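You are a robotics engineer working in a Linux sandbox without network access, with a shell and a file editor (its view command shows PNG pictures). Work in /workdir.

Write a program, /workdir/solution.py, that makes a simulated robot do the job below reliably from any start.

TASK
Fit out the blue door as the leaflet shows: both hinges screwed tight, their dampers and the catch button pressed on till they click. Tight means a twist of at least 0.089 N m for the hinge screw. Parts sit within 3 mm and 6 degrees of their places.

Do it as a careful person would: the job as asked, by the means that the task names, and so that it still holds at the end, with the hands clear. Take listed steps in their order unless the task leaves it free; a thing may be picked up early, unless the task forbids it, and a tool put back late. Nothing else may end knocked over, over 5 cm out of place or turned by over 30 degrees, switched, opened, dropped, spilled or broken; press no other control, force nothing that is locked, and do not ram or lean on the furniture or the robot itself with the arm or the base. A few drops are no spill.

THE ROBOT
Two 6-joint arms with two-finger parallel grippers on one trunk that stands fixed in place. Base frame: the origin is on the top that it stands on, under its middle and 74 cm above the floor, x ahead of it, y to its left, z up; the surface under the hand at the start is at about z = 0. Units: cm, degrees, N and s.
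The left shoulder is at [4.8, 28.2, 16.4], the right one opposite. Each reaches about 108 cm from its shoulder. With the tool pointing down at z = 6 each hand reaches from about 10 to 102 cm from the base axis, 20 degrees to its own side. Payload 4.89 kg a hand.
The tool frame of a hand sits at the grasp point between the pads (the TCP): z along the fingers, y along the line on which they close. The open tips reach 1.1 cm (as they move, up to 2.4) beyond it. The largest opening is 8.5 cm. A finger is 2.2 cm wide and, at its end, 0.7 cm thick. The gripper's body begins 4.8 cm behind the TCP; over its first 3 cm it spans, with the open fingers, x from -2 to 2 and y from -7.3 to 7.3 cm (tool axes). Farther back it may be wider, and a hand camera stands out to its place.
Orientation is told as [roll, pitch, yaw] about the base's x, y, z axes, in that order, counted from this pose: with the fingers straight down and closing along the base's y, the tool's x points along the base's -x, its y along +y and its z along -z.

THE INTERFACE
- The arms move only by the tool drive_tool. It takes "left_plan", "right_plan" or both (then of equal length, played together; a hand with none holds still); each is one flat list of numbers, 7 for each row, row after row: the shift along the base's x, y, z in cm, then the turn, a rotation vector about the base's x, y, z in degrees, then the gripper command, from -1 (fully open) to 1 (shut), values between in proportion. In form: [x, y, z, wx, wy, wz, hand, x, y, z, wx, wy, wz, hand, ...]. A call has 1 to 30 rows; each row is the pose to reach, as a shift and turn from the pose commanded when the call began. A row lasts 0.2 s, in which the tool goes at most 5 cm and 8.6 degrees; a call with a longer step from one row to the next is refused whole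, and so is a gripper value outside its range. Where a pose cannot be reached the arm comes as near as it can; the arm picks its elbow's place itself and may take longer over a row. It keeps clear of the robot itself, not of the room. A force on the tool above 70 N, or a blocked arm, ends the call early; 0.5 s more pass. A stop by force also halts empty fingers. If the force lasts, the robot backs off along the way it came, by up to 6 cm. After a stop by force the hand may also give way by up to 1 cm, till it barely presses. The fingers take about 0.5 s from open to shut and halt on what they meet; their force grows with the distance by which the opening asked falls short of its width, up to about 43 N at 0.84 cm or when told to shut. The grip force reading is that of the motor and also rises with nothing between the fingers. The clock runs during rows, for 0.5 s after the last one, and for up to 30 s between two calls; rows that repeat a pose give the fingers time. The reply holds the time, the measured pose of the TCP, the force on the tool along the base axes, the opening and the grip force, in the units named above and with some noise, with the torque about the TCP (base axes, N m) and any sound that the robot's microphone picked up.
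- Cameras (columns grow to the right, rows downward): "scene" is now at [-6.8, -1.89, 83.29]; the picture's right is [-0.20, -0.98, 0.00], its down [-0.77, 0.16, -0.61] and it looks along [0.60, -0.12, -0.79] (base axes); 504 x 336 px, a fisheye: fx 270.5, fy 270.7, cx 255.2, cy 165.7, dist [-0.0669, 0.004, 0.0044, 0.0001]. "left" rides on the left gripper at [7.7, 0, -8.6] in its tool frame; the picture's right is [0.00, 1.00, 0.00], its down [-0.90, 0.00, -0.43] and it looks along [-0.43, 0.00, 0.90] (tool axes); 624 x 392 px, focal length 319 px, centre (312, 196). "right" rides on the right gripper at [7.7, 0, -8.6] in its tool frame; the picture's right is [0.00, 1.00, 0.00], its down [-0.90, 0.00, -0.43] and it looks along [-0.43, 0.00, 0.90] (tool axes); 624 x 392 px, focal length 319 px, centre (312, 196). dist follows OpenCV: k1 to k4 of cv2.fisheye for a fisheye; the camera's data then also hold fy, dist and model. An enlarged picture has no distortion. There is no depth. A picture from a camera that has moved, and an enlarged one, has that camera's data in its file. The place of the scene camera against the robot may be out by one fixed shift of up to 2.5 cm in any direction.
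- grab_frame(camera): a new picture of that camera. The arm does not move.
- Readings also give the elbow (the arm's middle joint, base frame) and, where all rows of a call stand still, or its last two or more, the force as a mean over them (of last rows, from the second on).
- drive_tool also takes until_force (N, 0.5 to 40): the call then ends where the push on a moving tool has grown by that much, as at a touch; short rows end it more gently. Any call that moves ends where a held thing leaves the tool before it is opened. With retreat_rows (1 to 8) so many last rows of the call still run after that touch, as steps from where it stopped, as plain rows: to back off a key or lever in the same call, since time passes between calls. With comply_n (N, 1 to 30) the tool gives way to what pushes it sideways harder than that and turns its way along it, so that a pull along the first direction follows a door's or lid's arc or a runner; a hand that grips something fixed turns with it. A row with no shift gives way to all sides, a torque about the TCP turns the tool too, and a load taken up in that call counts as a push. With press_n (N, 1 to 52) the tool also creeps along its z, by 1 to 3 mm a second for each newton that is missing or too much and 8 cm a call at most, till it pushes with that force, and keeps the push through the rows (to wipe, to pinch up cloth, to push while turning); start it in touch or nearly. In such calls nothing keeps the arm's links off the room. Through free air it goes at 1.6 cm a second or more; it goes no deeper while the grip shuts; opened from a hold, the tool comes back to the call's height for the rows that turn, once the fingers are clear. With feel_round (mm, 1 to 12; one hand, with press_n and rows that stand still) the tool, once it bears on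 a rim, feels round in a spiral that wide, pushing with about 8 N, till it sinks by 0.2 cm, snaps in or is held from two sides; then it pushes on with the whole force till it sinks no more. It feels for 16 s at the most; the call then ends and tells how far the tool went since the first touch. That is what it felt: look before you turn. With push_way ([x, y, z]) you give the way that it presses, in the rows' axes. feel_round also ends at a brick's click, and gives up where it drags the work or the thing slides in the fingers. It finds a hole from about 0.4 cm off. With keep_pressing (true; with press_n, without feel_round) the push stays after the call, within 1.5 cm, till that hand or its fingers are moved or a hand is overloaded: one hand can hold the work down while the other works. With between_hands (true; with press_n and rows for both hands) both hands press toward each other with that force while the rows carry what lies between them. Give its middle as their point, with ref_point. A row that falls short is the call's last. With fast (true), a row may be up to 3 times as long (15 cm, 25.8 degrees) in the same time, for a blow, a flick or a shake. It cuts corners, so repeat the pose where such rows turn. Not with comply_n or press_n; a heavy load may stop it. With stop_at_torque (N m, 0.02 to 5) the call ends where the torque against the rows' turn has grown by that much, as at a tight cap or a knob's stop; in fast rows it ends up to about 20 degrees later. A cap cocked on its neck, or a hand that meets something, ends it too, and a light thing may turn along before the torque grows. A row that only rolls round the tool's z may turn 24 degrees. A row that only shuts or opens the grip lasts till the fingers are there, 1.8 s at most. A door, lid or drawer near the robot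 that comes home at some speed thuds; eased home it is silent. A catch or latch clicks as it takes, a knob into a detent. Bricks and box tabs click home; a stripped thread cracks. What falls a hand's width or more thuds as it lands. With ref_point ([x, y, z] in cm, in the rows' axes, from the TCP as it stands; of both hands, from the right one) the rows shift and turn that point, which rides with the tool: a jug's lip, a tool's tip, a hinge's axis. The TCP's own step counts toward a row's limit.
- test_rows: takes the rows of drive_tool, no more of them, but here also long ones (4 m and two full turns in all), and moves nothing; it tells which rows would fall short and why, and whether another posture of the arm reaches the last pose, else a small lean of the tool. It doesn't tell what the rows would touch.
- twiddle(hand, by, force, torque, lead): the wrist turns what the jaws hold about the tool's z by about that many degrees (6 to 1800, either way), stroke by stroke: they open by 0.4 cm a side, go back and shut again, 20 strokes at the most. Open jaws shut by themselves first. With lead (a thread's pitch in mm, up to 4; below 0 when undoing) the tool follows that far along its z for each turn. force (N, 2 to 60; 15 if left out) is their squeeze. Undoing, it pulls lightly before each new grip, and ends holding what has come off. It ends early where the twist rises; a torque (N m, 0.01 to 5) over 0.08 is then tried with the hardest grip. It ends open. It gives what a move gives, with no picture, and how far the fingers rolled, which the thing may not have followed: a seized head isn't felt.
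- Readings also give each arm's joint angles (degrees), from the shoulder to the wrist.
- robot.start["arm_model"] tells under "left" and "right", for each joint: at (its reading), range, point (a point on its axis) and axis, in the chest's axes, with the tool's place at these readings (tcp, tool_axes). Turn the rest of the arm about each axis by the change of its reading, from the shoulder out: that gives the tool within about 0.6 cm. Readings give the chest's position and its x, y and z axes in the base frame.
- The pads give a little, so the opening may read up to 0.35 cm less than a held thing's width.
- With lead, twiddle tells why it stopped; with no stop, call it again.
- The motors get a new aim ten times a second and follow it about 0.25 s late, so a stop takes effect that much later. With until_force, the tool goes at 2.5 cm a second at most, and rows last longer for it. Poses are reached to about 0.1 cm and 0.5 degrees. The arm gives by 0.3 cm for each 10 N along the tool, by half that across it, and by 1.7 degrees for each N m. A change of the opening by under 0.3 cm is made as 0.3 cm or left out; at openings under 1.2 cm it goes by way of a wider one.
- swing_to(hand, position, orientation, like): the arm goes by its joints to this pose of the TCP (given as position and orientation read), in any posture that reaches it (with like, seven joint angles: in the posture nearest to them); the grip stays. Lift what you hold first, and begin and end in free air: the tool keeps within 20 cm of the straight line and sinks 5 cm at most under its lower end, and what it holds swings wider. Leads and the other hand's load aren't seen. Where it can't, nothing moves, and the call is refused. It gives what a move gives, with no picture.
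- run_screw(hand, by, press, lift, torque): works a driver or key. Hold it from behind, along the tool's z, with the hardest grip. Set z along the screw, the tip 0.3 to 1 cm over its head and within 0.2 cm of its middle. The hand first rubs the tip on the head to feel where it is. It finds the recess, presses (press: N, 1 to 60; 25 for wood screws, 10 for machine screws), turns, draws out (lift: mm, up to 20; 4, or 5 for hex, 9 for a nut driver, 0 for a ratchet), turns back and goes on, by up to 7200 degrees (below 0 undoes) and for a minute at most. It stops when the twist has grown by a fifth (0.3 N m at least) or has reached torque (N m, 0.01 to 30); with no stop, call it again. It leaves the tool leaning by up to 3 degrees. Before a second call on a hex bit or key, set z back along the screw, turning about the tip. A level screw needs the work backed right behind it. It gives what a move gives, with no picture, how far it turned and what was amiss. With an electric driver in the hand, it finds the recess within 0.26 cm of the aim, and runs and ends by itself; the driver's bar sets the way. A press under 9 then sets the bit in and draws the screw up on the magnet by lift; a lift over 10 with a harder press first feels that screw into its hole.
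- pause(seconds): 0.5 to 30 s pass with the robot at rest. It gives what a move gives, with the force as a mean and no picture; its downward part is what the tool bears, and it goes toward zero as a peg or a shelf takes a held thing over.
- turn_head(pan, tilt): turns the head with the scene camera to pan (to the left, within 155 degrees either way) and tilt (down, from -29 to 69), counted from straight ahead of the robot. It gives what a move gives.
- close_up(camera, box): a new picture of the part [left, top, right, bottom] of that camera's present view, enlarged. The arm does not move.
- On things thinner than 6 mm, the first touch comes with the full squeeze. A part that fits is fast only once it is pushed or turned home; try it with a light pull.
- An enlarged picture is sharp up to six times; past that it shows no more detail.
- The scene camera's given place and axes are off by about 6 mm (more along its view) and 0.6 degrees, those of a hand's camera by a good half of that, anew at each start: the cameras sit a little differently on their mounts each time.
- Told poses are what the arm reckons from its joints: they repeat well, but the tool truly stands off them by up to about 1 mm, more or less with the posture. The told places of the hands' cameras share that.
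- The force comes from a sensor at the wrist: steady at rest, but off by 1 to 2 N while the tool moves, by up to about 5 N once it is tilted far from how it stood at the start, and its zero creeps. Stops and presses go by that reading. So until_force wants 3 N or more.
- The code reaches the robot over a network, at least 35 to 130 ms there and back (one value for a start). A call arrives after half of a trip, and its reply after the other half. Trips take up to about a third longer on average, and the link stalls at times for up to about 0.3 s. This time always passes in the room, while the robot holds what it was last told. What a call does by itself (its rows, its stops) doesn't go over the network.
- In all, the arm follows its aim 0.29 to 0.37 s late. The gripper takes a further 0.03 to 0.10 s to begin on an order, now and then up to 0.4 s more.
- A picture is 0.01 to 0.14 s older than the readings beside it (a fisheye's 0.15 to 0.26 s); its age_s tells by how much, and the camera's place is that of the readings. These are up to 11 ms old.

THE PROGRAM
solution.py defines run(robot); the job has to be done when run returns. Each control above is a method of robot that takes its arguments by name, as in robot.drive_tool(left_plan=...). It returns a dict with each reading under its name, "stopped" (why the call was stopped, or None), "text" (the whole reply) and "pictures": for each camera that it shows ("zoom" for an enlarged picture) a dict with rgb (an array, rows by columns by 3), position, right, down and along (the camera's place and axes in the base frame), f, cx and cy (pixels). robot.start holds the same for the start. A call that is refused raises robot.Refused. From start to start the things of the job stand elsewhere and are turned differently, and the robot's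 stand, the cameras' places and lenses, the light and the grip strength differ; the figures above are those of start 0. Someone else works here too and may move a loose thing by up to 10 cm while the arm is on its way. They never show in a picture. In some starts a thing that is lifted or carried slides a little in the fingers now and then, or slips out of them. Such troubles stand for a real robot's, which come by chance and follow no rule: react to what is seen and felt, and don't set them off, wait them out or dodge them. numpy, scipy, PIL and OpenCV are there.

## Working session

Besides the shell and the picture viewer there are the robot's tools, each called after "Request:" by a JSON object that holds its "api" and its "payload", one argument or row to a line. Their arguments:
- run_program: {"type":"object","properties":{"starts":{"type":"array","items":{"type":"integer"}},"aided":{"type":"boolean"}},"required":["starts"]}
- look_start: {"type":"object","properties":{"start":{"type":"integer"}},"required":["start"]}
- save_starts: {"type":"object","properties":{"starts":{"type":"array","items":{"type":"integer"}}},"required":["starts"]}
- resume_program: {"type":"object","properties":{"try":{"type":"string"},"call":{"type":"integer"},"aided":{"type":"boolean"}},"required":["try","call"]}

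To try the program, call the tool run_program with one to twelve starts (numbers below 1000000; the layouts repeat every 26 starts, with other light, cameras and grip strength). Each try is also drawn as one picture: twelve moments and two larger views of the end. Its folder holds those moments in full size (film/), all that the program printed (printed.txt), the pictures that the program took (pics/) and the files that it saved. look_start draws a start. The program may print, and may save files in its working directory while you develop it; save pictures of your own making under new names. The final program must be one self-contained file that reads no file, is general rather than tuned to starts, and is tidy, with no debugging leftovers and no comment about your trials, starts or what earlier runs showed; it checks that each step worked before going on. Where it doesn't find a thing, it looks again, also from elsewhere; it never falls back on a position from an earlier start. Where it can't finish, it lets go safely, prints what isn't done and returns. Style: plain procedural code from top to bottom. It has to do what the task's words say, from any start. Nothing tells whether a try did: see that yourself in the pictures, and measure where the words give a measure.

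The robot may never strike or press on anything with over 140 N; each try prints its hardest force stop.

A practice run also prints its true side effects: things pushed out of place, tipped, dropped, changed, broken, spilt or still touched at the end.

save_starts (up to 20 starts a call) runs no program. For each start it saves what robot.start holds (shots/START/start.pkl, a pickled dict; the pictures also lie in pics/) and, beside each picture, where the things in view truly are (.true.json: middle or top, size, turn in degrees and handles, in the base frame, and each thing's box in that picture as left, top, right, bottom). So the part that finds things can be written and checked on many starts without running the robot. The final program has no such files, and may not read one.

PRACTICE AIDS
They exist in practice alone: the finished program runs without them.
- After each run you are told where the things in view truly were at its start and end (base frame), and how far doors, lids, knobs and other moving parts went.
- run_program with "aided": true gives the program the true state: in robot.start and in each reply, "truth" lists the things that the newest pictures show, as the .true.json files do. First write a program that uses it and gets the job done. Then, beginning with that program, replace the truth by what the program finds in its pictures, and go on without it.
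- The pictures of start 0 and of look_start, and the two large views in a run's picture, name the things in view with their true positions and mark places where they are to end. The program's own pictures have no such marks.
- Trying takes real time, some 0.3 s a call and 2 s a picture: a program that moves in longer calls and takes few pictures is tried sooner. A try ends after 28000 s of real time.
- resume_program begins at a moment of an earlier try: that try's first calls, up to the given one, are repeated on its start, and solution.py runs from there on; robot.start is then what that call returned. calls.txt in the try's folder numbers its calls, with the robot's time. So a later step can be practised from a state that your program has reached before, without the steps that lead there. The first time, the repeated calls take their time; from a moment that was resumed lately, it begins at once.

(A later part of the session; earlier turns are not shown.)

```bash
cd /workdir; cat src/1vis.py src/2models.py
```

```text
import itertools

import cv2
import numpy as np
from scipy import ndimage
from scipy.spatial import ConvexHull
from scipy.spatial.transform import Rotation

X, Y, Z = np.eye(3)

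# ---------------------------------------------------------------- geometry

def unit(v):
    v = np.asarray(v, float)
    return v / np.linalg.norm(v)


def turn(vector):
    """Rotation matrix of a rotation vector in degrees."""
    return cv2.Rodrigues(np.radians(np.asarray(vector, float)))[0]


def turn_vector(R):
    return Rotation.from_matrix(R).as_rotvec(degrees=True)


def angle(a, b):
    return np.degrees(np.arccos(np.clip(unit(a) @ unit(b), -1, 1)))


def pose(R=np.eye(3), p=(0, 0, 0)):
    T = np.eye(4)
    T[:3, :3], T[:3, 3] = R, p
    return T


def shift(p):
    return pose(p=p)


def spin(vector):
    return pose(turn(vector))


def inverse(T):
    return pose(T[:3, :3].T, -T[:3, :3].T @ T[:3, 3])


def apply(T, points):
    return np.asarray(points, float) @ T[:3, :3].T + T[:3, 3]


def nudge(x):
    """Pose of six numbers: a shift in cm and a rotation vector in degrees."""
    return pose(turn(x[3:6]), x[:3])

# ---------------------------------------------------------------- shapes

def circle(radius, z, x=0.0, y=0.0, n=32):
    a = np.arange(n) * 2 * np.pi / n
    return np.c_[x + radius * np.cos(a), y + radius * np.sin(a), np.full(n, z)]


def lathe(*rings, x=0.0, y=0.0):
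    return np.vstack([circle(r, z, x, y) for r, z in rings])


def block(xs, ys, zs, rounding=0.0):
    r = rounding
    corners = np.array([[x, y, z] for x in (xs[0] + r, xs[1] - r) for y in (ys[0] + r, ys[1] - r) for z in (zs[0] + r, zs[1] - r)])
    if not r:
        return corners
    ways = np.array([unit(w) for w in np.ndindex(3, 3, 3) if max(w) == 2])
    middle = corners.mean(0)
    return np.vstack([c + r * ways * np.sign(c - middle) for c in corners])


def solid(points):
    return {"points": points, "planes": np.unique(ConvexHull(points).equations.round(5), axis=0)}


def placed(body, T, shrink=0.0):
    """A solid moved by T, with its faces drawn in by shrink."""
    normals = body["planes"][:, :3] @ T[:3, :3].T
    return {"points": apply(T, body["points"]), "planes": np.c_[normals, body["planes"][:, 3] - normals @ T[:3, 3] + shrink]}


def skin(points, spacing):
    """Points all over the faces of a convex solid, its corners included."""
    hull = ConvexHull(points)
    cloud = [points[hull.vertices]]
    for a, b, c in points[hull.simplices]:
        n = int(max(np.linalg.norm([a - b, b - c, c - a], axis=1)) * 2 / spacing) + 1
        cloud.append([a + (b - a) * i / n + (c - a) * j / n for i in range(n + 1) for j in range(n + 1 - i)])
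    cloud = np.vstack(cloud)
    return cloud[np.unique((cloud / spacing).round(), axis=0, return_index=True)[1]]


def shape(solids, rims=(), holes=(), sunk=0.1):
    """Convex solids give the outline; rims and holes are closed edges that face the z axis, up to sunk deep."""
    return {"solids": [solid(s) for s in solids], "loops": [(l, 0) for l in rims] + [(l, 1) for l in holes], "sunk": sunk}


def hidden(planes, eye, points, slack):
    """Whether a convex solid, shrunk by slack, lies between the eye and each point."""
    a = planes[:, :3] @ eye + planes[:, 3] + slack
    b = (points - eye) @ planes[:, :3].T
    with np.errstate(divide="ignore", invalid="ignore"):
        t = -a / b
    enter = np.where(b < 0, t, 0).max(1)
    leave = np.where(b >= 0, t, 1).min(1)
    return enter < np.minimum(leave, 1)

# ---------------------------------------------------------------- pictures

def tones(rgb):
    """Log brightness, warmth (red over blue) and tint (green) of a picture."""
    l = np.log(rgb.astype(np.float32) + 12)
    return np.dstack([l.mean(2), l[..., 0] - l[..., 2], l[..., 1] - (l[..., 0] + l[..., 2]) / 2])


def slopes(view, level):
    if level not in view["slopes"]:
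        image = view["tones"] * np.float32([1, 2, 2])
        for _ in range(level):
            image = cv2.pyrDown(image)
        image = cv2.GaussianBlur(image, (0, 0), 0.8)
        image[..., 1:] = cv2.GaussianBlur(image[..., 1:], (0, 0), 0.7)
        view["slopes"][level] = [cv2.Sobel(image, cv2.CV_32F, *d, scale=0.125) for d in ((1, 0), (0, 1))]
    return view["slopes"][level]


def pixels(view, points):
    """Pixels of points given in the camera's frame."""
    return points[..., :2] / points[..., 2:] * view["f"] + view["centre"]


def project(view, points):
    return pixels(view, apply(inverse(view["camera"]), points))


def sample(image, uv):
    uv = uv.astype(np.float32)
    return cv2.remap(image, uv[..., 0], uv[..., 1], cv2.INTER_LINEAR, borderMode=cv2.BORDER_REPLICATE)


def contour(model, T, view, step):
    """Visible edge points of a model at T in the camera's frame, with outward normals in the picture."""
    eye = inverse(T)[:3, 3]
    loops = []
    for s in model["solids"]:
        seen = apply(T, s["points"])
        rays = seen if seen[:, 2].min() > 1 else s["points"] - eye
        order = cv2.convexHull(np.float32(1000 * rays[:, :2] / rays[:, 2:]), returnPoints=False)[:, 0]
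        loops.append((s["points"][order], 0, 0.012))
    loops += [(l, dark, model["sunk"]) for l, dark in model["loops"] if eye[2] - l[0, 2] > 0.3 * np.linalg.norm(eye - l[0])]
    points, normals, darks, slacks = [], [], [], []
    for loop, dark, slack in loops:
        seen = apply(T, loop)
        ahead = np.roll(seen, -1, 0)
        planes = np.cross(seen, ahead)
        length = 2 * np.linalg.norm(planes, axis=1) / np.linalg.norm(seen + ahead, axis=1) + 1e-9
        ends = np.cumsum(length)
        n = max(10, int(ends[-1] / step))
        s = (np.arange(n) + 0.5) * ends[-1] / n
        i = np.searchsorted(ends, s)
        part = (1 - (ends[i] - s) / length[i])[:, None]
        points.append(loop[i] * (1 - part) + np.roll(loop, -1, 0)[i] * part)
        normals.append(-np.sign(np.sum(planes @ seen.mean(0))) * planes[i, :2] / np.linalg.norm(planes[i, :2], axis=1, keepdims=True))
        darks.append(np.full(n, dark))
        slacks.append(np.full(n, slack))
    points, normals, darks, slacks = (np.concatenate(a) for a in (points, normals, darks, slacks))
    seen = apply(T, points)
    uv = pixels(view, seen)
    keep = (seen[:, 2] > 1) & (uv > 4).all(1) & (uv < np.array(view["tones"].shape[1::-1]) - 5).all(1)
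    for s in model["solids"]:
        keep &= ~hidden(s["planes"], eye, points, slacks[:, None])
    for planes in view.get("screens", ()):
        keep &= ~hidden(planes, np.zeros(3), seen, 0.0)
    return points[keep], normals[keep], darks[keep]


def edge_strength(view, uv, normals, darks, reach, n):
    """Contrast across lines of 2n+1 samples that run reach pixels either way along the normals."""
    level = int(np.clip(np.round(np.log2(reach / n)), 0, 3))
    line = uv[:, None] + normals[:, None] * (np.arange(-n, n + 1) * reach / n)[None, :, None]
    gx, gy = (sample(g, line / 2 ** level) for g in slopes(view, level))
    nx, ny = normals[:, 0, None, None], normals[:, 1, None, None]
    across, along = gx * nx + gy * ny, gy * nx - gx * ny
    strength = np.linalg.norm(across, axis=2) - 0.6 * np.linalg.norm(along, axis=2)
    strength[(darks[:, None] > 0) & (across[..., 0] < 0)] = 0
    return np.maximum(strength, 0)


def find_edges(view, uv, normals, darks, reach):
    """The four clearest edges on each line: their offsets in pixels, and weights from 0 to 1."""
    n = int(np.clip(reach * 1.3, 4, 14))
    s = edge_strength(view, uv, normals, darks, reach, n)
    before, here, after = s[:, :-2], s[:, 1:-1], s[:, 2:]
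    peak = np.where((here > before) & (here >= after), here, 0)
    offset = np.arange(1 - n, n) + 0.5 * (before - after) / np.minimum(before - 2 * here + after, -1e-6)
    best = np.argsort(-peak, axis=1)[:, :4]
    peak = np.take_along_axis(peak, best, 1)
    weight = peak ** 2 / (peak ** 2 + 0.03 ** 2) * np.sqrt(peak / (peak[:, :1] + 1e-6))
    return np.take_along_axis(np.clip(offset, -n, n), best, 1) * reach / n, weight


def align(sights, spread, reaches, step=0.12, x=None):
    """Find the numbers x that lay models on the edges in the pictures.

    A sight is a model, a view and a function of x and the view that gives the model's pose in
    the camera's frame. spread is the doubt about each number, and reaches tell how far (cm)
    edges are sought, pass by pass. Returns x and the share of the outlines that lies on an edge.
    """
    spread = np.asarray(spread, float)
    x = np.zeros(len(spread)) if x is None else x.copy()
    share = 0.0
    for reach in reaches:
        slope, offsets, weights = [], [], []
        for model, view, place in sights:
            T = place(x, view)
            points, normals, darks = contour(model, T, view, max(step, reach / 2))
            if not len(points):
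                continue
            seen = apply(T, points)
            uv = pixels(view, seen)
            scale = np.median(seen[:, 2]) / view["f"]
            offset, weight = find_edges(view, uv, normals, darks, max(reach / scale, 2.5))
            moved = [pixels(view, apply(place(x + d, view), points)) - uv for d in np.eye(len(x)) * 1e-3]
            slope.append(np.einsum("kij,ij->ik", np.array(moved), normals) * scale / 1e-3)
            offsets.append(offset * scale)
            weights.append(weight)
        if not slope:
            return x, 0.0
        J, offsets, weights = np.vstack(slope), np.vstack(offsets), np.vstack(weights)
        dx = np.zeros(len(x))
        for width in reach * np.array([0.6, 0.5, 0.4, 0.33, 0.27, 0.22]):
            near = weights * np.exp(-0.5 * ((offsets - (J @ dx)[:, None]) / width) ** 2)
            w = near / (near.sum(1, keepdims=True) + 0.15)
            trust = 0.1 / width ** 2
            H = trust * J.T @ (J * w.sum(1)[:, None]) + np.diag(spread ** -2)
            dx = np.linalg.solve(H, trust * J.T @ (w * offsets).sum(1) - x / spread ** 2)
        x += dx
        share = near.max(1).mean()
    return x, share


def fit_together(pieces, spread, reaches, frame):
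    """The common motion that lays pieces (model, pose, views) on the edges in their pictures, and the share that then lies on an edge.

    spread is how far they may shift along and turn about the axes of frame.
    """
    free = np.flatnonzero(spread)

    def motion(x):
        return frame @ nudge(np.eye(6)[:, free] @ x) @ inverse(frame)

    sights = [(model, v, lambda x, view, T=T: inverse(view["camera"]) @ motion(x) @ T) for model, T, views in pieces for v in views]
    x, share = align(sights, np.array(spread)[free], reaches, 0.7 * reaches[-1])
    return motion(x), share


def fit(model, T, views, spread, reaches, frame=None):
    motion, share = fit_together([(model, T, views)], spread, reaches, shift(T[:3, 3]) if frame is None else frame)
    return motion @ T, share


def flat(doubt, degrees=None):
    """The spread of a thing that can only slide and turn where it lies."""
    return [doubt, doubt, 0, 0, 0, 4 * doubt if degrees is None else degrees]

# ---------------------------------------------------------------- the parts, in cm

# The door's frame lies in the middle of its top, with x toward the edge that takes the hinges.
CUPS = [np.array([9.75, y, 0.0]) for y in (8.5, -8.5)]
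FLANGE_HOLES = [np.array([-0.55, y, 0.0]) for y in (2.6, -2.6)]
BUTTON_HOLE = np.array([-9.2, 0.0, 0.0])
DOOR_TOP, BOARD_TOP = 1.8, 0.9
DOOR = shape([block((-12, 12), (-14.9, 14.9), (-DOOR_TOP, 0))],
             holes=[circle(1.755, -0.09, *c[:2]) for c in CUPS] + [circle(0.51, -0.06, *BUTTON_HOLE[:2])]
             + [circle(0.21, -0.09, *(c + h)[:2]) for c in CUPS for h in FLANGE_HOLES], sunk=0.2)
DOOR_FACE = shape([block((-11.6, 11.6), (-14.5, 14.5), (-0.02, 0))])
DOOR_MARKS = shape([block((-0.8, 0.8), (-6.2, 6.2), (-0.02, 0))] + [lathe((r, -0.02), (r, 0), x=p[0], y=p[1]) for r, p in
                   [(1.85, c) for c in CUPS] + [(0.6, BUTTON_HOLE)] + [(0.3, c + h) for c in CUPS for h in FLANGE_HOLES]])

# The hinge's frame lies in the cup's middle, level with the underside of the flanges, with x along the arm.
HINGE = shape([lathe((1.62, -1.15), (1.72, -1.05), (1.72, 0.2)),
               block((-1.4, 0.4), (1.66, 3.55), (0, 0.21)), block((-1.4, 0.4), (-3.55, -1.66), (0, 0.21)),
               block((-0.4, 1.1), (-0.555, 0.555), (-0.3, 0.92), 0.18), block((1.06, 1.9), (-0.665, 0.665), (0.25, 1.22), 0.15),
               block((1.83, 7.18), (-0.7, 0.7), (0.64, 1.66), 0.06)],
              rims=[circle(1.49, 0.2), circle(0.305, 1.68, 6.6)] + [circle(r, z, *h[:2]) for h in FLANGE_HOLES for r, z in ((0.35, 0.21), (0.28, 0.13))],
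              sunk=0.1)

# The damper stands on z = 0 with its plunger toward -x.
DAMPER = shape([block((-1.5, 1.5), (-1.15, 1.15), (0.78, 1.9), 0.2),
                apply(spin(-90 * Y), lathe((0.25, 1.4), (0.25, 2.41))) + 1.35 * Z,
                block((-1.5, 1.5), (0.76, 1.15), (0, 0.8), 0.06), block((-1.5, 1.5), (-1.15, -0.76), (0, 0.8), 0.06)])

# The frames of the screw and the button lie under their heads, with z away from the shank.
SCREW = shape([lathe((0.44, 0), (0.44, 0.32), (0.38, 0.4), (0.28, 0.44)), lathe((0.18, -1.2), (0.245, -1.13), (0.245, 0))])
LYING = 79.0
BUTTON = shape([lathe((1.0, 0), (1.0, 0.81), (0.91, 0.9)), lathe((0.41, -1.0), (0.49, -0.92), (0.49, 0))], rims=[circle(0.755, 0.96)])

# The boards, the driver and the leaflet have their frames on the table. The leaflet's foot runs along y, and it leans toward +x.
BOARD = block((-13.5, 13.5), (-11, 11), (0, BOARD_TOP))
BARE_BOARD = shape([BOARD])
HINGE_BOARD = shape([BOARD] + [lathe((2.3, BOARD_TOP), (2.3, 2.1), x=-7.5, y=y) for y in (4.8, -4.8)])
SCREW_BOARD = shape([BOARD, block((7.9, 10.1), (-6.35, 6.35), (BOARD_TOP, 1.5)), lathe((1.15, BOARD_TOP), (1.15, 2.0), x=2.0, y=5.55)])
DRIVER = shape([apply(spin(-90 * X), lathe((1.3, -0.8), (1.8, 1.8), (1.8, 4.2), (1.0, 5.0))) + 1.65 * Z, block((-0.4, 0.4), (-4.8, -0.8), (0, 1.6))])
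BOARD_LABEL = shape([block((-13.15, -11.9), (-4.65, 4.65), (BOARD_TOP - 0.02, BOARD_TOP))])
LEAFLET = shape([np.array([[x, y, z] for x, z in ((0, 0), (0, 0.4), (14.5, 26.8), (19.3, 26.8), (19.3, 0)) for y in (-21, 21)], float)])
LEAFLET_FOOT = shape([np.array([[x, y, z] for x, z in ((0, 0), (0, 0.3), (2.0, 3.7), (2.0, 0)) for y in (-21, 21)], float)])
BEFORE_LEAFLET = shape([block((-2, 2), (-27, 27), (0, 1))])
SHAPES = {"door": DOOR, "hinge board": HINGE_BOARD, "screw board": SCREW_BOARD, "driver": DRIVER, "leaflet": LEAFLET,
          "hinge": HINGE, "screw": SCREW, "damper": DAMPER, "button": BUTTON}
# How many there are of each part, its middle, and how far round that a picture of it should reach.
PARTS = {"hinge": (2, [2.72, 0, 0.25], 6.0), "damper": (2, [-0.45, 0, 0.95], 3.2), "button": (1, [0, 0, 0], 2.4), "screw": (4, [0, 0, -0.38], 2.0)}
```

```bash
cd /workdir; cat src/3arm.py src/4look.py
```

```text
# ---------------------------------------------------------------- the hands

DOWN = np.diag([-1.0, 1.0, -1.0])
WIDEST = 8.5
OTHER = {"left": "right", "right": "left"}
SIDE = {"left": 1, "right": -1}
HIGH = 35.0
ROUGH = 1.0
POLE = [-2.0, 0.0]

# A finger, counted from the middle of its pad's front edge, and the rest of the hand in the tool frame.
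PAD = block((-1.1, 1.1), (0, 0.75), (-3.75, 0))
KNUCKLE = np.vstack([block((-0.75, 0.75), (0.7, 1.4), (-3.75, -0.6)), block((-1.4, 1.4), (0.2, 3.2), (-5.8, -4.2))])
LINKS = np.vstack([block((-1.9, 1.9), (0, 3.4), (-6, -5.5)), block((-1.9, 1.9), (0, 5.7), (-10, -8.6))])
BODY = [lathe((4.3, -6.3), (4.3, -18)), block((4, 10.3), (-2.2, 2.2), (-12, -7.2)), block((-6.3, -4), (-2.2, 2.2), (-12, -7.3))]
FINGER_SKIN = np.vstack([skin(block((-1.1, 1.1), (0, 0.75), (-1.5, 0)), 0.3), skin(PAD, 0.6), skin(KNUCKLE, 0.5), skin(LINKS, 1.5)])
BODY_SKIN = np.vstack([skin(b, 2.0) for b in BODY])

state = {}


def call(name, **arguments):
    reply = getattr(state["robot"], name)(**arguments)
    if "left_position" in reply:
        state["reply"] = reply
        state["clicks"] += any(line.startswith("heard") and ("snap" in line or "click" in line) for line in reply["text"].split("\n"))
    return reply


def reading(hand, name):
    return np.array(state["reply"][f"{hand}_{name}"], float)


def tool(hand):
    R = Rotation.from_euler("xyz", reading(hand, "orientation"), degrees=True).as_matrix()
    return pose(R @ DOWN, reading(hand, "position") + state["offset"][hand])


def tip_length(opening):
    """How far the fingertips reach beyond the tool point."""
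    return np.sqrt(5.749 ** 2 - (opening / 2 - 0.57) ** 2) - 3.3


def both_fingers(points, opening):
    finger = points + [0, opening / 2, tip_length(opening)]
    return [finger, finger * [1, -1, 1]]


def hand_cloud(opening):
    return np.vstack(both_fingers(FINGER_SKIN, opening) + [BODY_SKIN])


def facing(yaw, pitch=0.0):
    """The hand pointing down, turned about the vertical; pitch lifts the camera's side."""
    return turn(yaw * Z) @ turn(pitch * Y) @ DOWN


def swing(a, b):
    """The shortest turn that takes direction a to b, as a rotation vector."""
    axis = np.cross(a, b)
    return axis * angle(a, b) / np.linalg.norm(axis) if np.linalg.norm(axis) > 1e-9 else angle(a, b) * Y


def lean_and_twist(R):
    """Split an orientation into a twist about the vertical and a lean that follows it."""
    lean = swing(-Z, R[:, 2])
    return lean, turn_vector(turn(-lean) @ R @ DOWN)[2]

# ---------------------------------------------------------------- room to move

def add_thing(kind, T, **facts):
    state["things"].append({"kind": kind, "pose": T, "shape": SHAPES.get(kind), **facts})
    return state["things"][-1]


def forget(thing):
    state["things"] = [t for t in state["things"] if t is not thing]


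def known(kind):
    return [t for t in state["things"] if t["kind"] == kind]


def door():
    return known("door")[0]


def nearer_first(point):
    return ["left", "right"] if point[1] > door()["pose"][1, 3] else ["right", "left"]


def obstacles(skip=None, shrink=0.0):
    return [placed(s, t["pose"], shrink) for t in state["things"] if t is not skip for s in t["shape"]["solids"]]


def clearance(clouds, solids, enough=2.0):
    """The least gap between each cloud of points and the solids or the table. Heights are well known, so they count threefold."""
    gaps = np.minimum(3 * clouds[..., 2].min(1), enough)
    low, high = clouds.min((0, 1)) - enough, clouds.max((0, 1)) + enough
    for body in solids:
        a, b = body["points"].min(0), body["points"].max(0)
        if (a > high).any() or (b < low).any():
            continue
        margin = np.array([enough, enough, enough / 3])
        which, index = np.nonzero(((clouds > a - margin) & (clouds < b + margin)).all(2))
        planes = body["planes"] / np.linalg.norm(body["planes"][:, :3] * [1, 1, 1 / 3], axis=1, keepdims=True)
        np.minimum.at(gaps, which, (clouds[which, index] @ planes[:, :3].T + planes[:, 3]).max(1))
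    return gaps


def clouds_at(poses, cloud):
    poses = np.array(poses)
    return cloud @ poses[:, :3, :3].transpose(0, 2, 1) + poses[:, None, :3, 3]


def arm_pose(hand, joints):
    """Pose of the tool at these joint angles, with each joint's point and axis."""
    model = state["robot"].start["arm_model"][hand]
    T = shift(state["robot"].start["chest position"])
    points, axes = [], []
    for i in (0, 1, 3, 4, 5, 6):
        point, axis = np.array(model["point"][i]), unit(model["axis"][i])
        points.append(apply(T, point))
        axes.append(T[:3, :3] @ axis)
        R = turn(axis * (joints[i] - model["at"][i]))
        T = T @ pose(R, point - R @ point)
    return T @ pose(np.array(model["tool_axes"]).T, model["tcp"]), np.array(points), np.array(axes)


def solve_joints(hand, T, joints):
    """Joint angles near the given ones that put the tool at T; None if there are none."""
    joints = joints.copy()
    for _ in range(20):
        now, points, axes = arm_pose(hand, joints)
        error = np.r_[T[:3, 3] - now[:3, 3], 20 * cv2.Rodrigues(T[:3, :3] @ now[:3, :3].T)[0][:, 0]]
        if np.linalg.norm(error) < 0.2:
            return joints
        J = np.c_[np.cross(axes, now[:3, 3] - points), 20 * axes].T
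        step = np.degrees(np.linalg.solve(J.T @ J + np.eye(6), J.T @ error))
        joints[[0, 1, 3, 4, 5, 6]] += step / max(1, np.abs(step).max() / 20)
    return None


def along(*corners):
    return np.vstack([np.linspace(a, b, 6) for a, b in zip(corners, corners[1:])])


def arm_lines(hand, joints):
    """Points along the base and upper arm, the forearm, the wrist and the hand."""
    T, (base, shoulder, elbow, first, second, _), _ = arm_pose(hand, joints)
    return (along(base * [1, 1, 0], base, shoulder, elbow + shoulder - base), along(elbow, first),
            along(first, second, apply(T, -24.2 * Z), apply(T, -8 * Z)), apply(T, [[0, 0, 2], [7.7, 0, -9.5]]))


def apart(a, b):
    return np.linalg.norm(a[:, None] - b[None], axis=2).min()


def posture_is_clear(hand, joints, tall):
    """Whether the joints are in range and the links keep off the robot, the table and the tall solids."""
    limits = np.array(state["robot"].start["arm_model"][hand]["range"])
    if (joints < limits[:, 0] + [2, 2, 0, 12, 2, 2, 3]).any() or (joints > limits[:, 1] - [2, 2, 0, 2, 2, 2, 3]).any():
        return False
    trunk, forearm, wrist, ends = arm_lines(hand, joints)
    links = np.vstack([forearm, wrist[:12]])
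    return (apart(trunk, wrist) > 14.6 and apart(trunk, ends) > 12.4 and links[:, 2].min() > 11
            and apart(state["resting"][OTHER[hand]], np.vstack([forearm, wrist, ends])) > 17
            and np.linalg.norm(np.vstack([trunk, links, ends])[:, :2] - POLE, axis=1).min() > 16
            and all((links @ s["planes"][:, :3].T + s["planes"][:, 3]).max(1).min() > 9 for s in tall))


def line(A, B, long_way=False, pace=1.0):
    """Poses from A to B, a row apart."""
    (lean_a, twist_a), (lean_b, twist_b) = lean_and_twist(A[:3, :3]), lean_and_twist(B[:3, :3])
    twist = (twist_b - twist_a + 180) % 360 - 180
    twist -= 360 * np.sign(twist) * long_way
    n = int(max(np.linalg.norm(B[:3, 3] - A[:3, 3]) / 4, (np.linalg.norm(lean_b - lean_a) + abs(twist)) / 8) / pace) + 1
    return [pose(turn(lean_a + s * (lean_b - lean_a)) @ turn((twist_a + s * twist) * Z) @ DOWN, A[:3, 3] + s * (B[:3, 3] - A[:3, 3]))
            for s in np.arange(1, n + 1) / n]


def follow(hand, poses, check_all=True):
    """Whether the arm can take these poses, one after the other, from where it stands."""
    tall = [placed(s, t["pose"]) for t in state["things"] if t["kind"] == "leaflet" for s in t["shape"]["solids"]]
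    joints = reading(hand, "joint angles")
    for i in range((len(poses) - 1) % 2, len(poses), 2):
        joints = solve_joints(hand, poses[i], joints)
        if joints is None or ((check_all or i == len(poses) - 1) and not posture_is_clear(hand, joints, tall)):
            return False
    return True


def windings(hand, T):
    """The ways round, short (False) or long (True), by which the wrist reaches T."""
    return (long_way for long_way in (False, True) if follow(hand, line(state["aim"][hand], T, long_way, 2.0), False))


def reaches(hand, T):
    return next(windings(hand, T), None) is not None


def allowed(hand, poses):
    """Whether the robot, too, finds every pose in reach."""
    some = [poses[i] for i in np.unique(np.linspace(0, len(poses) - 1, 30).astype(int))]
    return "every row is in reach" in call("test_rows", **{hand + "_plan": rows(state["aim"][hand], some, state["opening"][hand])})["text"]


def raised(T, height):
    return shift(max(height - T[2, 3], 0) * Z) @ T


def route(hand, T):
    """Poses that take the hand up, across and down to T clear of everything; None if there are none."""
    A, load, solids = state["aim"][hand], state["load"][hand], obstacles()
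    cloud = hand_cloud(state["opening"][hand])
    if load:
        cloud = np.vstack([cloud] + [apply(load["held"], s["points"]) for s in load["shape"]["solids"]])
    if clearance(clouds_at([T], cloud), solids)[0] < 0:
        return None
    for long_way in windings(hand, T):
        for detour, height in itertools.product((False, True), (0, 6, 8, 11, 15, 22, HIGH)):
            up, over = raised(A, height), raised(T, height)
            across = line(up, over, long_way)
            if detour:
                first, last = (pose(E[:3, :3], [40, 10 * SIDE[hand], E[2, 3]]) for E in (up, over))
                across = line(up, first) + line(first, last, long_way) + line(last, over)
            if clearance(clouds_at([up] + across, cloud) - 0.5 * Z, solids).min() < 1.5:
                continue
            poses = (line(A, up, pace=0.5) + [up] if up[2, 3] > A[2, 3] else []) + across
            poses += [over] + line(over, T, pace=0.5) if over[2, 3] > T[2, 3] else []
            if follow(hand, poses) and allowed(hand, poses):
                return poses
    return None

# ---------------------------------------------------------------- moving

def rows(start, poses, openings):
    plan = []
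    for T, opening in zip(poses, np.broadcast_to(openings, len(poses))):
        plan += [*(T[:3, 3] - start[:3, 3]), *turn_vector(T[:3, :3] @ start[:3, :3].T), 1 - 2 * opening / WIDEST]
    return [float(v) for v in plan]


def play(hand, poses, openings=None, **options):
    """Drive through the poses. Rows count from the pose last commanded, which a stop or a push leaves unknown."""
    openings = state["opening"][hand] if openings is None else openings
    reply = call("drive_tool", **{hand + "_plan": rows(state["aim"][hand], poses, openings)}, **options)
    reply["stopped"] = reply["stopped"] or ("out of reach" if "out of reach" in reply["text"] else None)
    state["aim"][hand] = tool(hand) if reply["stopped"] or "press_n" in options else poses[-1]
    state["opening"][hand] = float(np.ravel(openings)[-1])
    return reply


def difference(A, B):
    """How far two poses are apart, in cm and in degrees."""
    return np.linalg.norm(A[:3, 3] - B[:3, 3]), np.linalg.norm(turn_vector(A[:3, :3] @ B[:3, :3].T))


def drive(hand, poses, within=0.15):
    """Play the poses in calls of a length that is allowed, and correct what is left over. Tells whether the tool got there."""
    T = poses[-1]
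    for part in np.array_split(np.array(poses + [T, T]), (len(poses) + 1) // 20 + 1):
        if play(hand, part)["stopped"]:
            return False
    for _ in range(2):
        far, askew = difference(tool(hand), T)
        if far < within and askew < 0.6:
            break
        state["aim"][hand] = tool(hand)
        if far > 1.5 or askew > 4:
            return False
        play(hand, [T] * 2)
    far, askew = difference(tool(hand), T)
    return far < 0.3 and askew < 1.5


def move(hand, T, within=0.15):
    return drive(hand, line(state["aim"][hand], T, pace=0.5), within)


def lower(hand, T, force):
    """Go slowly to T, stopping at a touch. Returns how far short of T the tool is."""
    start = state["aim"][hand][:3, 3]
    steps = np.linspace(start, T[:3, 3], min(27, int(np.linalg.norm(T[:3, 3] - start) / 0.12) + 1) + 1)[1:]
    play(hand, [pose(T[:3, :3], p) for p in steps] + [T, T], until_force=force)
    return difference(tool(hand), T)[0]


def rise(hand, height):
    return move(hand, shift(height * Z) @ state["aim"][hand])


def roll(hand, degrees, step, sink=0.0, **options):
    """Turn the hand about its own axis, so many degrees a row, as it sinks. Tells whether it was stopped."""
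    start, n = state["aim"][hand], int(abs(degrees) / step) + 1
    return bool(play(hand, [shift(-sink * s * Z) @ start @ spin(-degrees * s * Z) for s in np.arange(1, n + 1) / n], **options)["stopped"])


def set_fingers(hand, opening):
    play(hand, [state["aim"][hand]] * 3, opening)
    return float(reading(hand, "width"))


def rest_pose(hand):
    return pose(facing(0), [36, 52 * SIDE[hand], HIGH + 2])


def park(hand):
    """Take a hand out of the other's way."""
    if difference(state["aim"][hand], rest_pose(hand))[0] < 2:
        return True
    for _ in range(3):
        poses = route(hand, rest_pose(hand))
        if poses and drive(hand, poses, 1.0):
            return True
        rise(hand, 4)
    return False


def travel(hand, T, within=0.15):
    """Go to T by a clear route, with the other hand out of the way. Tells whether the tool got there."""
    park(OTHER[hand])
    poses = route(hand, T)
    return poses is not None and drive(hand, poses, within)

# ---------------------------------------------------------------- looking

MOUNT = pose(np.array([[0, 1, 0], [-0.9027, 0, -0.4303], [-0.4303, 0, 0.9027]]).T, [7.67, 0, -8.62])


def snap(hand, point, radius):
    """An enlarged picture from a hand's camera that shows radius cm around a point."""
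    lens, camera = state["robot"].start["pictures"][hand], tool(hand) @ state["mount"][hand]
    size = np.array(lens["rgb"].shape[1::-1])
    seen = apply(inverse(camera), point)
    half = size / size[1] * np.clip(lens["f"] * radius / seen[2], size[1] / 12, size[1] / 2)
    middle = np.clip(seen[:2] / seen[2] * lens["f"] + [lens["cx"], lens["cy"]], half, size - half)
    picture = call("close_up", camera=hand, box=[int(round(b)) for b in (*(middle - half), *(middle + half))])["pictures"]["zoom"]
    view = {"hand": hand, "tool": tool(hand), "opening": float(reading(hand, "width")), "camera": camera, "f": picture["f"],
            "centre": np.array([picture["cx"], picture["cy"]]) - 0.5, "tones": tones(picture["rgb"]), "slopes": {}}
    record(view, picture["rgb"])  # DEV
    return view


def screened(views, own=None):
    """The views, with the fingers and the known things but one as screens that hide what lies behind them."""
    result = []
    for view in views:
        to_camera, load = inverse(view["camera"]), state["load"][view["hand"]]
        bodies = [placed(solid(f), to_camera @ view["tool"]) for part in (PAD, KNUCKLE, LINKS) for f in both_fingers(part, view["opening"])]
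        things = [(t, t["pose"]) for t in state["things"]] + ([(load, view["tool"] @ load["held"])] if load else [])
        bodies += [placed(s, to_camera @ T, 0.04) for t, T in things if t is not own for s in t["shape"]["solids"]]
        outlines = [pixels(view, np.maximum(b["points"], [-np.inf, -np.inf, 1])) for b in bodies]
        result.append({**view, "screens": [b["planes"] for b, uv in zip(bodies, outlines)
                                           if (uv.max(0) > 0).all() and (uv.min(0) < view["tones"].shape[1::-1]).all()]})
    return result


def slant(azimuth, tilt):
    """The line of sight of a camera that stands toward azimuth, so many degrees off the vertical."""
    return turn(azimuth * Z) @ turn(tilt * Y) @ -Z


def look(hand, point, radius, ray, distance, yaw=None):
    """A picture of a point along a ray, past the fingers; None if the hand cannot get there."""
    yaw = lean_and_twist(state["aim"][hand][:3, :3])[1] if yaw is None else yaw
    for twist in yaw + np.array([0, 45, -45, 90, -90, 135, -135, 180]):
        R = facing(twist, 11.4 - np.degrees(np.arctan2(ray @ turn(twist * Z) @ X, -ray[2])))
        if travel(hand, pose(R, point - distance * ray - R @ state["mount"][hand][:3, 3]), 0.3):
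            return snap(hand, point, radius)
    return None


def look_round(hand, point, radius, count=3, first=90):
    """Pictures of a point from several sides, avoiding those from which a fixed thing hides it."""
    distance = max(20, 4.2 * radius)
    walls = [placed(s, t["pose"]) for t in state["things"] if t["kind"] in ("door", "driver", "leaflet") for s in t["shape"]["solids"]]
    views = []
    for side in first + np.arange(count) * 360 / count:
        for aside, tilt in ((0, 26), (30, 26), (-30, 26), (0, 16), (55, 26), (-55, 26), (0, 6)):
            ray = slant(side + aside, tilt)
            if any(hidden(s["planes"], point - distance * ray, point[None], 0.05)[0] for s in walls):
                continue
            view = look(hand, point, radius, ray, distance)
            if view:
                views.append(view)
                break
    return views


def overview(aside=0.0, yaw=0.0):
    """Pictures of the whole table from high above."""
    views = []
    for hand, side in SIDE.items():
        for x, y in ((25, 42), (40, 42), (55, 42), (55, 14), (40, 14), (25, 14)):
            views.append(look(hand, np.array([x + aside, (y + aside) * side, 0]), 15, -Z, 46, yaw))
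    return [v for v in views if v]


def calibrate(hand, is_first):
    """Learn how a camera sits on its hand from pictures of the door's holes, and bring both hands to one frame."""
    side, views = SIDE[hand], []
    near, far = CUPS[::side]
    for spot, yaw, azimuth, tilt, distance in ((near, 0, 0, 0, 20), (near, -85, 95, 16, 17), (near, -140, 40, 18, 17), (far, -85, 60, 5, 20),
                                               (far, 0, 180, 30, 18), (far, 85, 265, 25, 18), (near, 85, 200, 20, 17), (BUTTON_HOLE, 0, 0, 12, 20)):
        views.append(look(hand, apply(door()["pose"], spot), 2.8, slant(azimuth * side, tilt), distance, yaw * side))
    views.append(look(hand, door()["pose"][:3, 3], 20, -Z, 40, 0))
    views = [v for v in views if v]

    def place(x, view):
        return inverse(view["tool"] @ MOUNT @ nudge(x[6:])) @ door()["pose"] @ nudge(x[:6])

    x, share = align([(DOOR, v, place) for v in views], [0.5, 0.5, 0.03, 0.01, 0.01, 1.5] + [0.5] * 6,
                     [1, 0.7, 0.5, 0.3, 0.2, 0.12, 0.08, 0.06], 0.06)
    note("cal", hand, len(views), x, share)  # DEV
    seen = door()["pose"] @ nudge(x[:6])
    if is_first:
        door()["pose"] = pose(seen[:3, :3], [*seen[:2, 3], DOOR_TOP])
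    state["mount"][hand] = MOUNT @ nudge(x[6:])
    state["offset"][hand] = door()["pose"][:3, 3] - seen[:3, 3]
    state["aim"][hand] = shift(state["offset"][hand]) @ state["aim"][hand]


def wake(robot):
    """Set up the state and lift both hands above everything on the table."""
    state.update(robot=robot, reply=robot.start, things=[], failed=[], clicks=0, surveys=0, aim={}, resting={})
    for name, value in (("opening", WIDEST), ("mount", MOUNT), ("offset", np.zeros(3)), ("load", None)):
        state[name] = dict.fromkeys(SIDE, value)
    for hand in SIDE:
        state["aim"][hand] = tool(hand)
        state["resting"][hand] = np.vstack(arm_lines(hand, solve_joints(hand, rest_pose(hand), reading(hand, "joint angles"))))
        move(hand, raised(tool(hand), HIGH + 2), 1.0)
```

```bash
cd /workdir; cat src/8job.py; cat dev/hooks.py dev/build.sh
```

```text
# ---------------------------------------------------------------- keeping track of things

SEEN = 0.25


def loose(kind=None):
    return [t for t in state["things"] if t["kind"] in PARTS and kind in (None, t["kind"]) and "seat" not in t]


def fitted():
    return [t for t in state["things"] if "seat" in t]


def set_pose(thing, T):
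    """Note where a thing is; what is fitted to the door goes with it."""
    thing["pose"] = T
    for part in fitted():
        part["pose"] = door()["pose"] @ part["seat"]


def track(thing, views, point):
    """Follow the door or a board, which slide easily, in pictures of a point. Tells whether the pictures show it."""
    pieces = [(t["shape"], t["pose"], screened(views, t)) for t in [thing] + (fitted() if thing is door() else [])]
    motion, share = fit_together(pieces, flat(0.3, 1.0 if thing is door() else 0.2), [0.6, 0.4, 0.25, 0.15, 0.1, 0.07], shift(point))
    note("track", thing["kind"], apply(motion, point) - point, turn_vector(motion[:3, :3])[2].round(2), "share", share)  # DEV
    if share > SEEN:
        set_pose(thing, motion @ thing["pose"])
    return share > SEEN


def note_fixed(views):
    for kind, T in find_fixed(views).items():
        set_pose((known(kind) or [add_thing(kind, T)])[0], T)


def look_over_table():
    """Find the fixed things in an overview, which is taken from elsewhere each time. Returns its pictures."""
    tag("over")  # DEV
    views = overview(*((0, 0), (4, 60), (-3, -60))[state["surveys"] % 3])
    state["surveys"] += 1
    note_fixed(views)
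    return views


def inspect(part):
    """Look closely at the place where a part should be, and note how it lies. Tells whether it is there."""
    kind, radius = part["kind"], PARTS[part["kind"]][2]
    tag("see_" + kind)  # DEV
    for attempt in range(2):
        centre, views = middle_of(kind, part["pose"]), []
        for hand in nearer_first(centre):
            views += look_round(hand, centre, radius, first=90 + 60 * attempt) if len(views) < 2 else []
        if len(views) < 2:
            return False
        part["pose"], share = locate(kind, views, centre)
        note("located", kind, middle_of(kind, part["pose"]), "from", centre, "tilt", angle(part["pose"][:3, 2], Z).round(), "share", share)  # DEV
        if share > SEEN + 0.05 and np.linalg.norm((middle_of(kind, part["pose"]) - centre)[:2]) < radius / 2:
            break
        if share < SEEN - 0.08:
            return False
    middle = middle_of(kind, part["pose"])
    if share < SEEN or any(np.linalg.norm(middle_of(kind, t["pose"]) - middle) < radius / 5 for t in known(kind) if t is not part):
        return False
    for thing in known("door") + known("hinge board") + known("screw board"):
        if kind == "screw" and abs(clearance(middle[None, None] * [1, 1, 0] + 0.8 * Z, [placed(thing["shape"]["solids"][0], thing["pose"])])[0] - 0.8) < 1.1:
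            track(thing, views, middle)
    return True


def find_parts(views):
    """Find all parts that aren't fitted yet afresh."""
    for part in loose():
        forget(part)
    for kind, (count, middle, _) in PARTS.items():
        places = itertools.islice(candidates(views, kind), count + 3)
        while len(known(kind)) < count and (centre := next(places, None)) is not None:
            part = add_thing(kind, shift(centre - middle))
            if not inspect(part):
                forget(part)


def next_part(kind):
    """The loose part of this kind that is easiest to take, freshly looked at; None if none is found."""
    for attempt in range(4):
        if attempt:
            find_parts(look_over_table())
        if loose(kind):
            part = min(loose(kind), key=lambda p: (not p.get("laid"), min([g["cost"] for g in grasps(p)] + [99]) + 3 * p.get("setbacks", 0)))
            if inspect(part):
                return part
            forget(part)
    return None

# ---------------------------------------------------------------- handling

def holding(hand):
    """Whether the part is still between the fingers; one that is gone has to be sought again."""
    if reading(hand, "width") < 0.25:
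        state["load"][hand] = None
    return state["load"][hand] is not None


def take(part, grasp):
    """Pick a part up. Tells whether it is in the hand."""
    hand, kind, lift = grasp["hand"], part["kind"], shift(2.5 * grasp["up"])
    tag("take_" + kind)  # DEV
    set_fingers(hand, grasp["opening"])
    if not travel(hand, lift @ grasp["tool"]):
        return False
    view = snap(hand, middle_of(kind, part["pose"]), PARTS[kind][2])
    T, share = refit(kind, part["pose"], screened([view], part), flat(0.15, 2))
    note("hover", (T - part["pose"])[:3, 3], difference(T, part["pose"])[1], "share", share)  # DEV
    if share < SEEN - 0.05 or difference(T, part["pose"])[0] > 0.4:
        return False
    G = T @ inverse(part["pose"]) @ grasp["tool"]
    if move(hand, shift(-0.7 * grasp["up"]) @ lift @ G, 0.06) and lower(hand, G, 5) < 0.15:
        part["held"] = inverse(tool(hand)) @ G @ grasp["held"]
        part["held"][1, 3] = grasp["held"][1, 3]
        width = set_fingers(hand, 0)
        if width > 0.25 and (grasp["rough"] or abs(width - grasp["width"]) < 0.25):
            forget(part)
            state["load"][hand] = part
            move(hand, lift @ G)
            return holding(hand)
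        set_fingers(hand, grasp["opening"])
    move(hand, lift @ G)
    return False


def look_at_load(hand, grasp):
    """Measure how the part sits between the pads, where it can slide and swing. Tells whether the picture shows it."""
    part = state["load"][hand]
    kind, T, frame = part["kind"], tool(hand) @ part["held"], tool(hand) @ shift(grasp["contact"])
    views = screened([snap(hand, middle_of(kind, T), PARTS[kind][2])], part)
    best, share = refit(kind, T, views, [0.05, 0.03, 0.05, 1, 2.5, 1], frame)
    d = inverse(frame) @ best @ inverse(T) @ frame  # DEV
    note("load", kind, d[:3, 3], turn_vector(d[:3, :3]), "share", share)  # DEV
    for x, z, degrees in itertools.product((-0.35, 0, 0.35), (-0.3, 0, 0.3), (-22, 0, 22)):
        start = frame @ nudge([x, 0, z, 0, degrees, 0]) @ inverse(frame) @ T
        other, other_share = refit(kind, start, views, [0.2, 0.03, 0.2, 2, 12, 2], frame)
        if other_share > share + 0.08:
            best, share = other, other_share - 0.07
            d = inverse(frame) @ best @ inverse(T) @ frame  # DEV
            note("load slid", kind, d[:3, 3], turn_vector(d[:3, :3]), "share", other_share)  # DEV
    if share > SEEN - 0.05:
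        part["held"] = inverse(tool(hand)) @ best
    return share > SEEN - 0.05


def let_go(hand):
    """Open a little and leave the part where it is."""
    part, state["load"][hand] = state["load"][hand], None
    part["pose"] = tool(hand) @ part["held"]
    state["things"].append(part)
    set_fingers(hand, max(reading(hand, "width") + 0.7, 1.4))
    rise(hand, 3)


def lay_down(hand, grasp):
    """Set the part in the hand down on the door, by touch."""
    part = state["load"][hand]
    tag("lay_" + part["kind"])  # DEV
    for _ in range(3):
        end = best_place(part, {**grasp, "held": part["held"]}, resting_places(part, hand), hand)
        if end and travel(hand, shift(1.6 * Z) @ end[0] @ inverse(part["held"])):
            break
        if not holding(hand):
            return
        rise(hand, 3)
    while holding(hand) and state["aim"][hand][2, 3] > 0 and lower(hand, shift(-2.5 * Z) @ state["aim"][hand], 4) < 0.2:
        pass
    if holding(hand):
        part["laid"] = True
        let_go(hand)

# ---------------------------------------------------------------- fitting

# How far above its seat a part comes to rest when it is set in, and how far above that its lower end is clear.
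ENTRY = {"hinge": (0.0, 1.5), "screw": (1.05, 0.5), "damper": (0.15, 1.1), "button": (0.2, 1.1)}
TIGHT = 0.089
LEAD = 0.18


def entries(kind, seat):
    """The poses in which a part can be set on its seat, with their costs."""
    return [(door()["pose"] @ seat @ shift(ENTRY[kind][0] * Z) @ spin(a * Z), 0) for a in (range(0, 360, 20) if kind in ("screw", "button") else [0])]


def set_in(hand, grasp, seat):
    """Bring the part in the hand to its seat, set it in and let go. Tells whether it went in."""
    part = state["load"][hand]
    kind = part["kind"]
    tag("set_" + kind)  # DEV
    for attempt in range(3):
        end = best_place(part, {**grasp, "held": part["held"]}, entries(kind, seat), hand)
        if end is None:
            return False
        entry, E = inverse(door()["pose"]) @ end[0], end[0] @ inverse(part["held"])
        if not travel(hand, shift(3.5 * Z - 3.5 * unit(E[:3, 0] * [1, 1, 0])) @ E):
            if not holding(hand):
                return False
            continue
        spot = apply(door()["pose"], seat[:3, 3])
        if not track(door(), [snap(hand, spot, 5.5)], spot):
            look_over_table()
            continue
        if not holding(hand) or not look_at_load(hand, grasp):
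            return False
        E = door()["pose"] @ entry @ inverse(part["held"])
        if move(hand, shift(3 * Z) @ E) and move(hand, shift(ENTRY[kind][1] * Z) @ E, 0.05):
            lower(hand, shift(-0.4 * Z) @ E, 6)
            note("entry", (inverse(door()["pose"] @ entry) @ tool(hand) @ part["held"])[:3, 3])  # DEV
            if holding(hand) and tool(hand)[2, 3] - E[2, 3] < (0.1 if kind == "screw" else 0.2):
                let_go(hand)
                return True
        rise(hand, 3)
        if not holding(hand):
            return False
    return False


def measure(hand, part, seat, heights):
    """Look at a part on its seat, at about one of these heights above it. Returns its pose against the seat; None if it isn't there."""
    kind = part["kind"]
    tag("check_" + kind)  # DEV
    spot = middle_of(kind, part["pose"])
    views = look_round(hand, spot, max(4.0, 1.2 * PARTS[kind][2]), 3, 60)
    track(door(), views, spot)
    S = door()["pose"] @ seat
    T, share = max((refit(kind, S @ shift(z * Z), screened(views, part), [0.1, 0.1, 0.15, 2, 2, 2]) for z in heights), key=lambda f: f[1])
    off = inverse(S) @ T
    note("measured", kind, off[:3, 3], turn_vector(off[:3, :3]), "share", share)  # DEV
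    if share < SEEN or np.linalg.norm(off[:2, 3]) > 0.25 or angle(off[:3, 2], Z) > 5:
        return None
    part["pose"] = T
    return off


def upright(hand, point, yaw):
    """The tool pointing down with its fingertips at a point of the door, turned so far from closing along the hinges' arms."""
    return door()["pose"] @ pose(facing(yaw - 90 * SIDE[hand]), point + tip_length(0.9) * Z)


def run_down(hand, seat, height):
    """Spin a screw in between the fingertips, in long strokes, till its head is just short of the flange."""
    tag("run")  # DEV
    set_fingers(hand, 1.4)
    if not travel(hand, upright(hand, seat[:3, 3] + (height + 1.2) * Z, 0)):
        return
    strokes = int((height - 0.1) / LEAD * 360 / 240) + 1
    sink = (height - 0.1) / strokes
    stroke = 360 * sink / LEAD
    roll(hand, reading(hand, "joint angles")[6] + stroke / 2, 20)
    if lower(hand, shift(-1.1 * Z) @ state["aim"][hand], 5) < 0.15:
        for _ in range(strokes):
            if not 0.7 < set_fingers(hand, 0) < 1.05 or roll(hand, -stroke, 20, np.clip(height - 0.17, 0, sink)):
                break
            height -= sink
            set_fingers(hand, 1.4)
            roll(hand, stroke, 20)
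    set_fingers(hand, 1.4)
    rise(hand, 3)


def tighten(hand, seat):
    """Turn a screw in short strokes, clear of the hinge's knuckle, till it stands the twist. Tells whether it does."""
    tag("tighten")  # DEV
    set_fingers(hand, 1.4)
    if not travel(hand, upright(hand, seat[:3, 3] + 1.2 * Z, 0), 0.08):
        return False
    lower(hand, upright(hand, seat[:3, 3] - 0.4 * Z, 0), 4)
    flange = tool(hand)[2, 3] - upright(hand, seat[:3, 3], 0)[2, 3]
    note("flange", flange)  # DEV
    start, firm = upright(hand, seat[:3, 3] + (flange + 0.1) * Z, 35), 0
    if abs(flange) < 0.2 and rise(hand, 0.1):
        for _ in range(16):
            if not move(hand, start, 0.08) or not 0.7 < set_fingers(hand, 0) < 1.05:
                break
            if firm == 2:
                roll(hand, -50, 2.5)
                firm += 1
                break
            stopped = roll(hand, -70, 4, stop_at_torque=TIGHT + 0.005)
            firm = firm + 1 if stopped and (firm == 0 or difference(tool(hand), start)[1] < 25) else int(stopped)
            set_fingers(hand, 1.4)
    set_fingers(hand, 1.4)
    rise(hand, 3)
    return firm == 3


def screw_home(hand, screw, seat):
    """Screw a screw that stands in its hole down and tight. Tells whether it is."""
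    for _ in range(5):
        off = measure(hand, screw, seat, np.arange(0, 1.2, 0.15))
        if off is None:
            return False
        if off[2, 3] > 0.25:
            run_down(hand, seat, off[2, 3])
        elif tighten(hand, seat):
            return True
    return False


def press_home(hand, part, seat, clicks):
    """Press a part with the shut fingertips till it clicks. Tells whether it has clicked and sits on its seat."""
    if measure(hand, part, seat, [0, ENTRY[part["kind"]][0]]) is None:
        return False
    tag("press")  # DEV
    # A damper overhangs the door, so it is pressed on its inner half, where the door doesn't tip.
    top = apply(seat, [-0.6, 0, 1.9] if part["kind"] == "damper" else [0, 0, 0.96])
    set_fingers(hand, 0)
    if state["clicks"] == clicks and travel(hand, upright(hand, top + 1.2 * Z, 0), 0.08):
        lower(hand, upright(hand, top - 0.3 * Z, 0), 5)
        for force in (22, 30, 38, 45, 52):
            if state["clicks"] == clicks:
                play(hand, [state["aim"][hand]] * 10, press_n=force)
        rise(hand, 3)
    off = measure(hand, part, seat, [0, ENTRY[part["kind"]][0]])
    return state["clicks"] > clicks and off is not None and off[2, 3] < 0.15


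def make_fast(hand, part, seat, clicks):
    """Finish the work on a part that was set in. Tells whether it is as it should be."""
    if part["kind"] == "screw":
        return screw_home(hand, part, seat)
    if part["kind"] == "hinge":
        off = measure(hand, part, seat, [0])
        return off is not None and off[2, 3] < 0.15 and difference(off, np.eye(4))[1] < 2
    return press_home(hand, part, seat, clicks)


def install(kind, seat):
    """Fetch a part of this kind and fit it on a seat, which is given in the door's frame. Tells whether that worked."""
    for _ in range(10):
        part = next_part(kind)
        if part is None:
            return False
        grasp = plan(part, entries(kind, seat))
        note("PLAN", kind, grasp and {k: np.round(v, 2).tolist() if k not in ("hand", "rough", "direct") else v for k, v in grasp.items() if k not in ("tool", "held", "place")}, grasp and angle(grasp["tool"][:3, 2], -Z))  # DEV
        if grasp is None or not take(part, grasp):
            note("SETBACK take")  # DEV
            part["setbacks"], part["laid"] = part.get("setbacks", 0) + 1, False
            state["failed"] += [grasp["tool"]] if grasp else []
            continue
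        hand, clicks = grasp["hand"], state["clicks"]
        if grasp["direct"] and set_in(hand, grasp, seat):
            if make_fast(hand, part, seat, clicks):
                part["seat"] = inverse(door()["pose"]) @ part["pose"] if kind == "hinge" else seat
                set_pose(door(), door()["pose"])
                return True
            note("SETBACK fast")  # DEV
        elif holding(hand):
            note("SETBACK set_in" if grasp["direct"] else "")  # DEV
            lay_down(hand, grasp)
    return False


def prepare():
    """Find the door, learn the cameras' places from it, and find the parts. Tells whether the door was found."""
    for _ in range(3):
        views = look_over_table()
        if known("door"):
            tag("cal")  # DEV
            calibrate("right", True)
            calibrate("left", False)
            for view in views:
                view["tool"] = shift(state["offset"][view["hand"]]) @ view["tool"]
                view["camera"] = view["tool"] @ state["mount"][view["hand"]]
            note_fixed(views)
            find_parts(views)
            return True
    return False


def run(robot):
    steps = ([("hinge", cup) for cup in CUPS] + [("screw", cup + hole + 0.21 * Z) for cup in CUPS for hole in FLANGE_HOLES]
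             + [("damper", cup + [4.5, 0, 0.88]) for cup in CUPS] + [("button", BUTTON_HOLE)])
    wake(robot)
    if prepare():
        while steps and install(steps[0][0], shift(steps[0][1])):
            print(steps[0][0], "done", state["reply"]["clock"])  # DEV
            steps.pop(0)
    for hand in SIDE:
        park(hand)
    print("Not done: " + ", ".join(kind for kind, _ in steps) if steps else "The door is fitted out.")

import pickle, time
np.set_printoptions(suppress=True, linewidth=200, precision=3)
def record(view, rgb):
    n = state["shots"] = state.get("shots", 0) + 1
    view["n"] = n
    d = {k: v for k, v in view.items() if k in ("hand", "tool", "opening", "camera", "f", "centre")}
    d["tag"] = state.get("tag", "")
    d["jpg"] = cv2.imencode(".png", rgb[..., ::-1])[1]
    pickle.dump(d, open("v%03d_%s.pkl" % (n, d["tag"]), "wb"))
def tag(t): state["tag"] = t
_call = call
_log = open("log.txt", "w")
def note(*a): print(*a, file=_log, flush=True)
def call(name, **arguments):
    try: reply = _call(name, **arguments)
    except Exception as e:
        note("REFUSED", name, e); raise
    state["calls"] = state.get("calls", 0) + 1
    if name != "close_up":
        h = arguments.get("hand") or ("left" if "left_plan" in arguments else "right")
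        opts = {k: v for k, v in arguments.items() if "plan" not in k}
        extra = [l for l in reply["text"].split("\n") if l.startswith("heard") or not any(l.startswith(p) for p in ("left_", "right_", "clock", "chest", "head"))]
        if h + "_position" in reply:
            note(state["calls"], state.get("tag", ""), h[0], "t", reply["clock"], "n", len(arguments.get(h + "_plan", [])) // 7, opts or "", "p", np.round(tool(h)[:3, 3], 2), "o", reply[h + "_orientation"], "F", reply[h + "_contact_force"],
             "Tq", reply[h + "_torque"], "w", reply[h + "_width"], "g", reply[h + "_finger_force"], "J", np.round(reply[h + "_joint angles"]).astype(int), "|", reply["stopped"] or "", " ".join(extra)[:300])
    return reply
#!/bin/bash
cd /workdir; cat src/[1-8]*.py dev/hooks.py "$@" > solution.py; python3 -m py_compile solution.py && echo built
```

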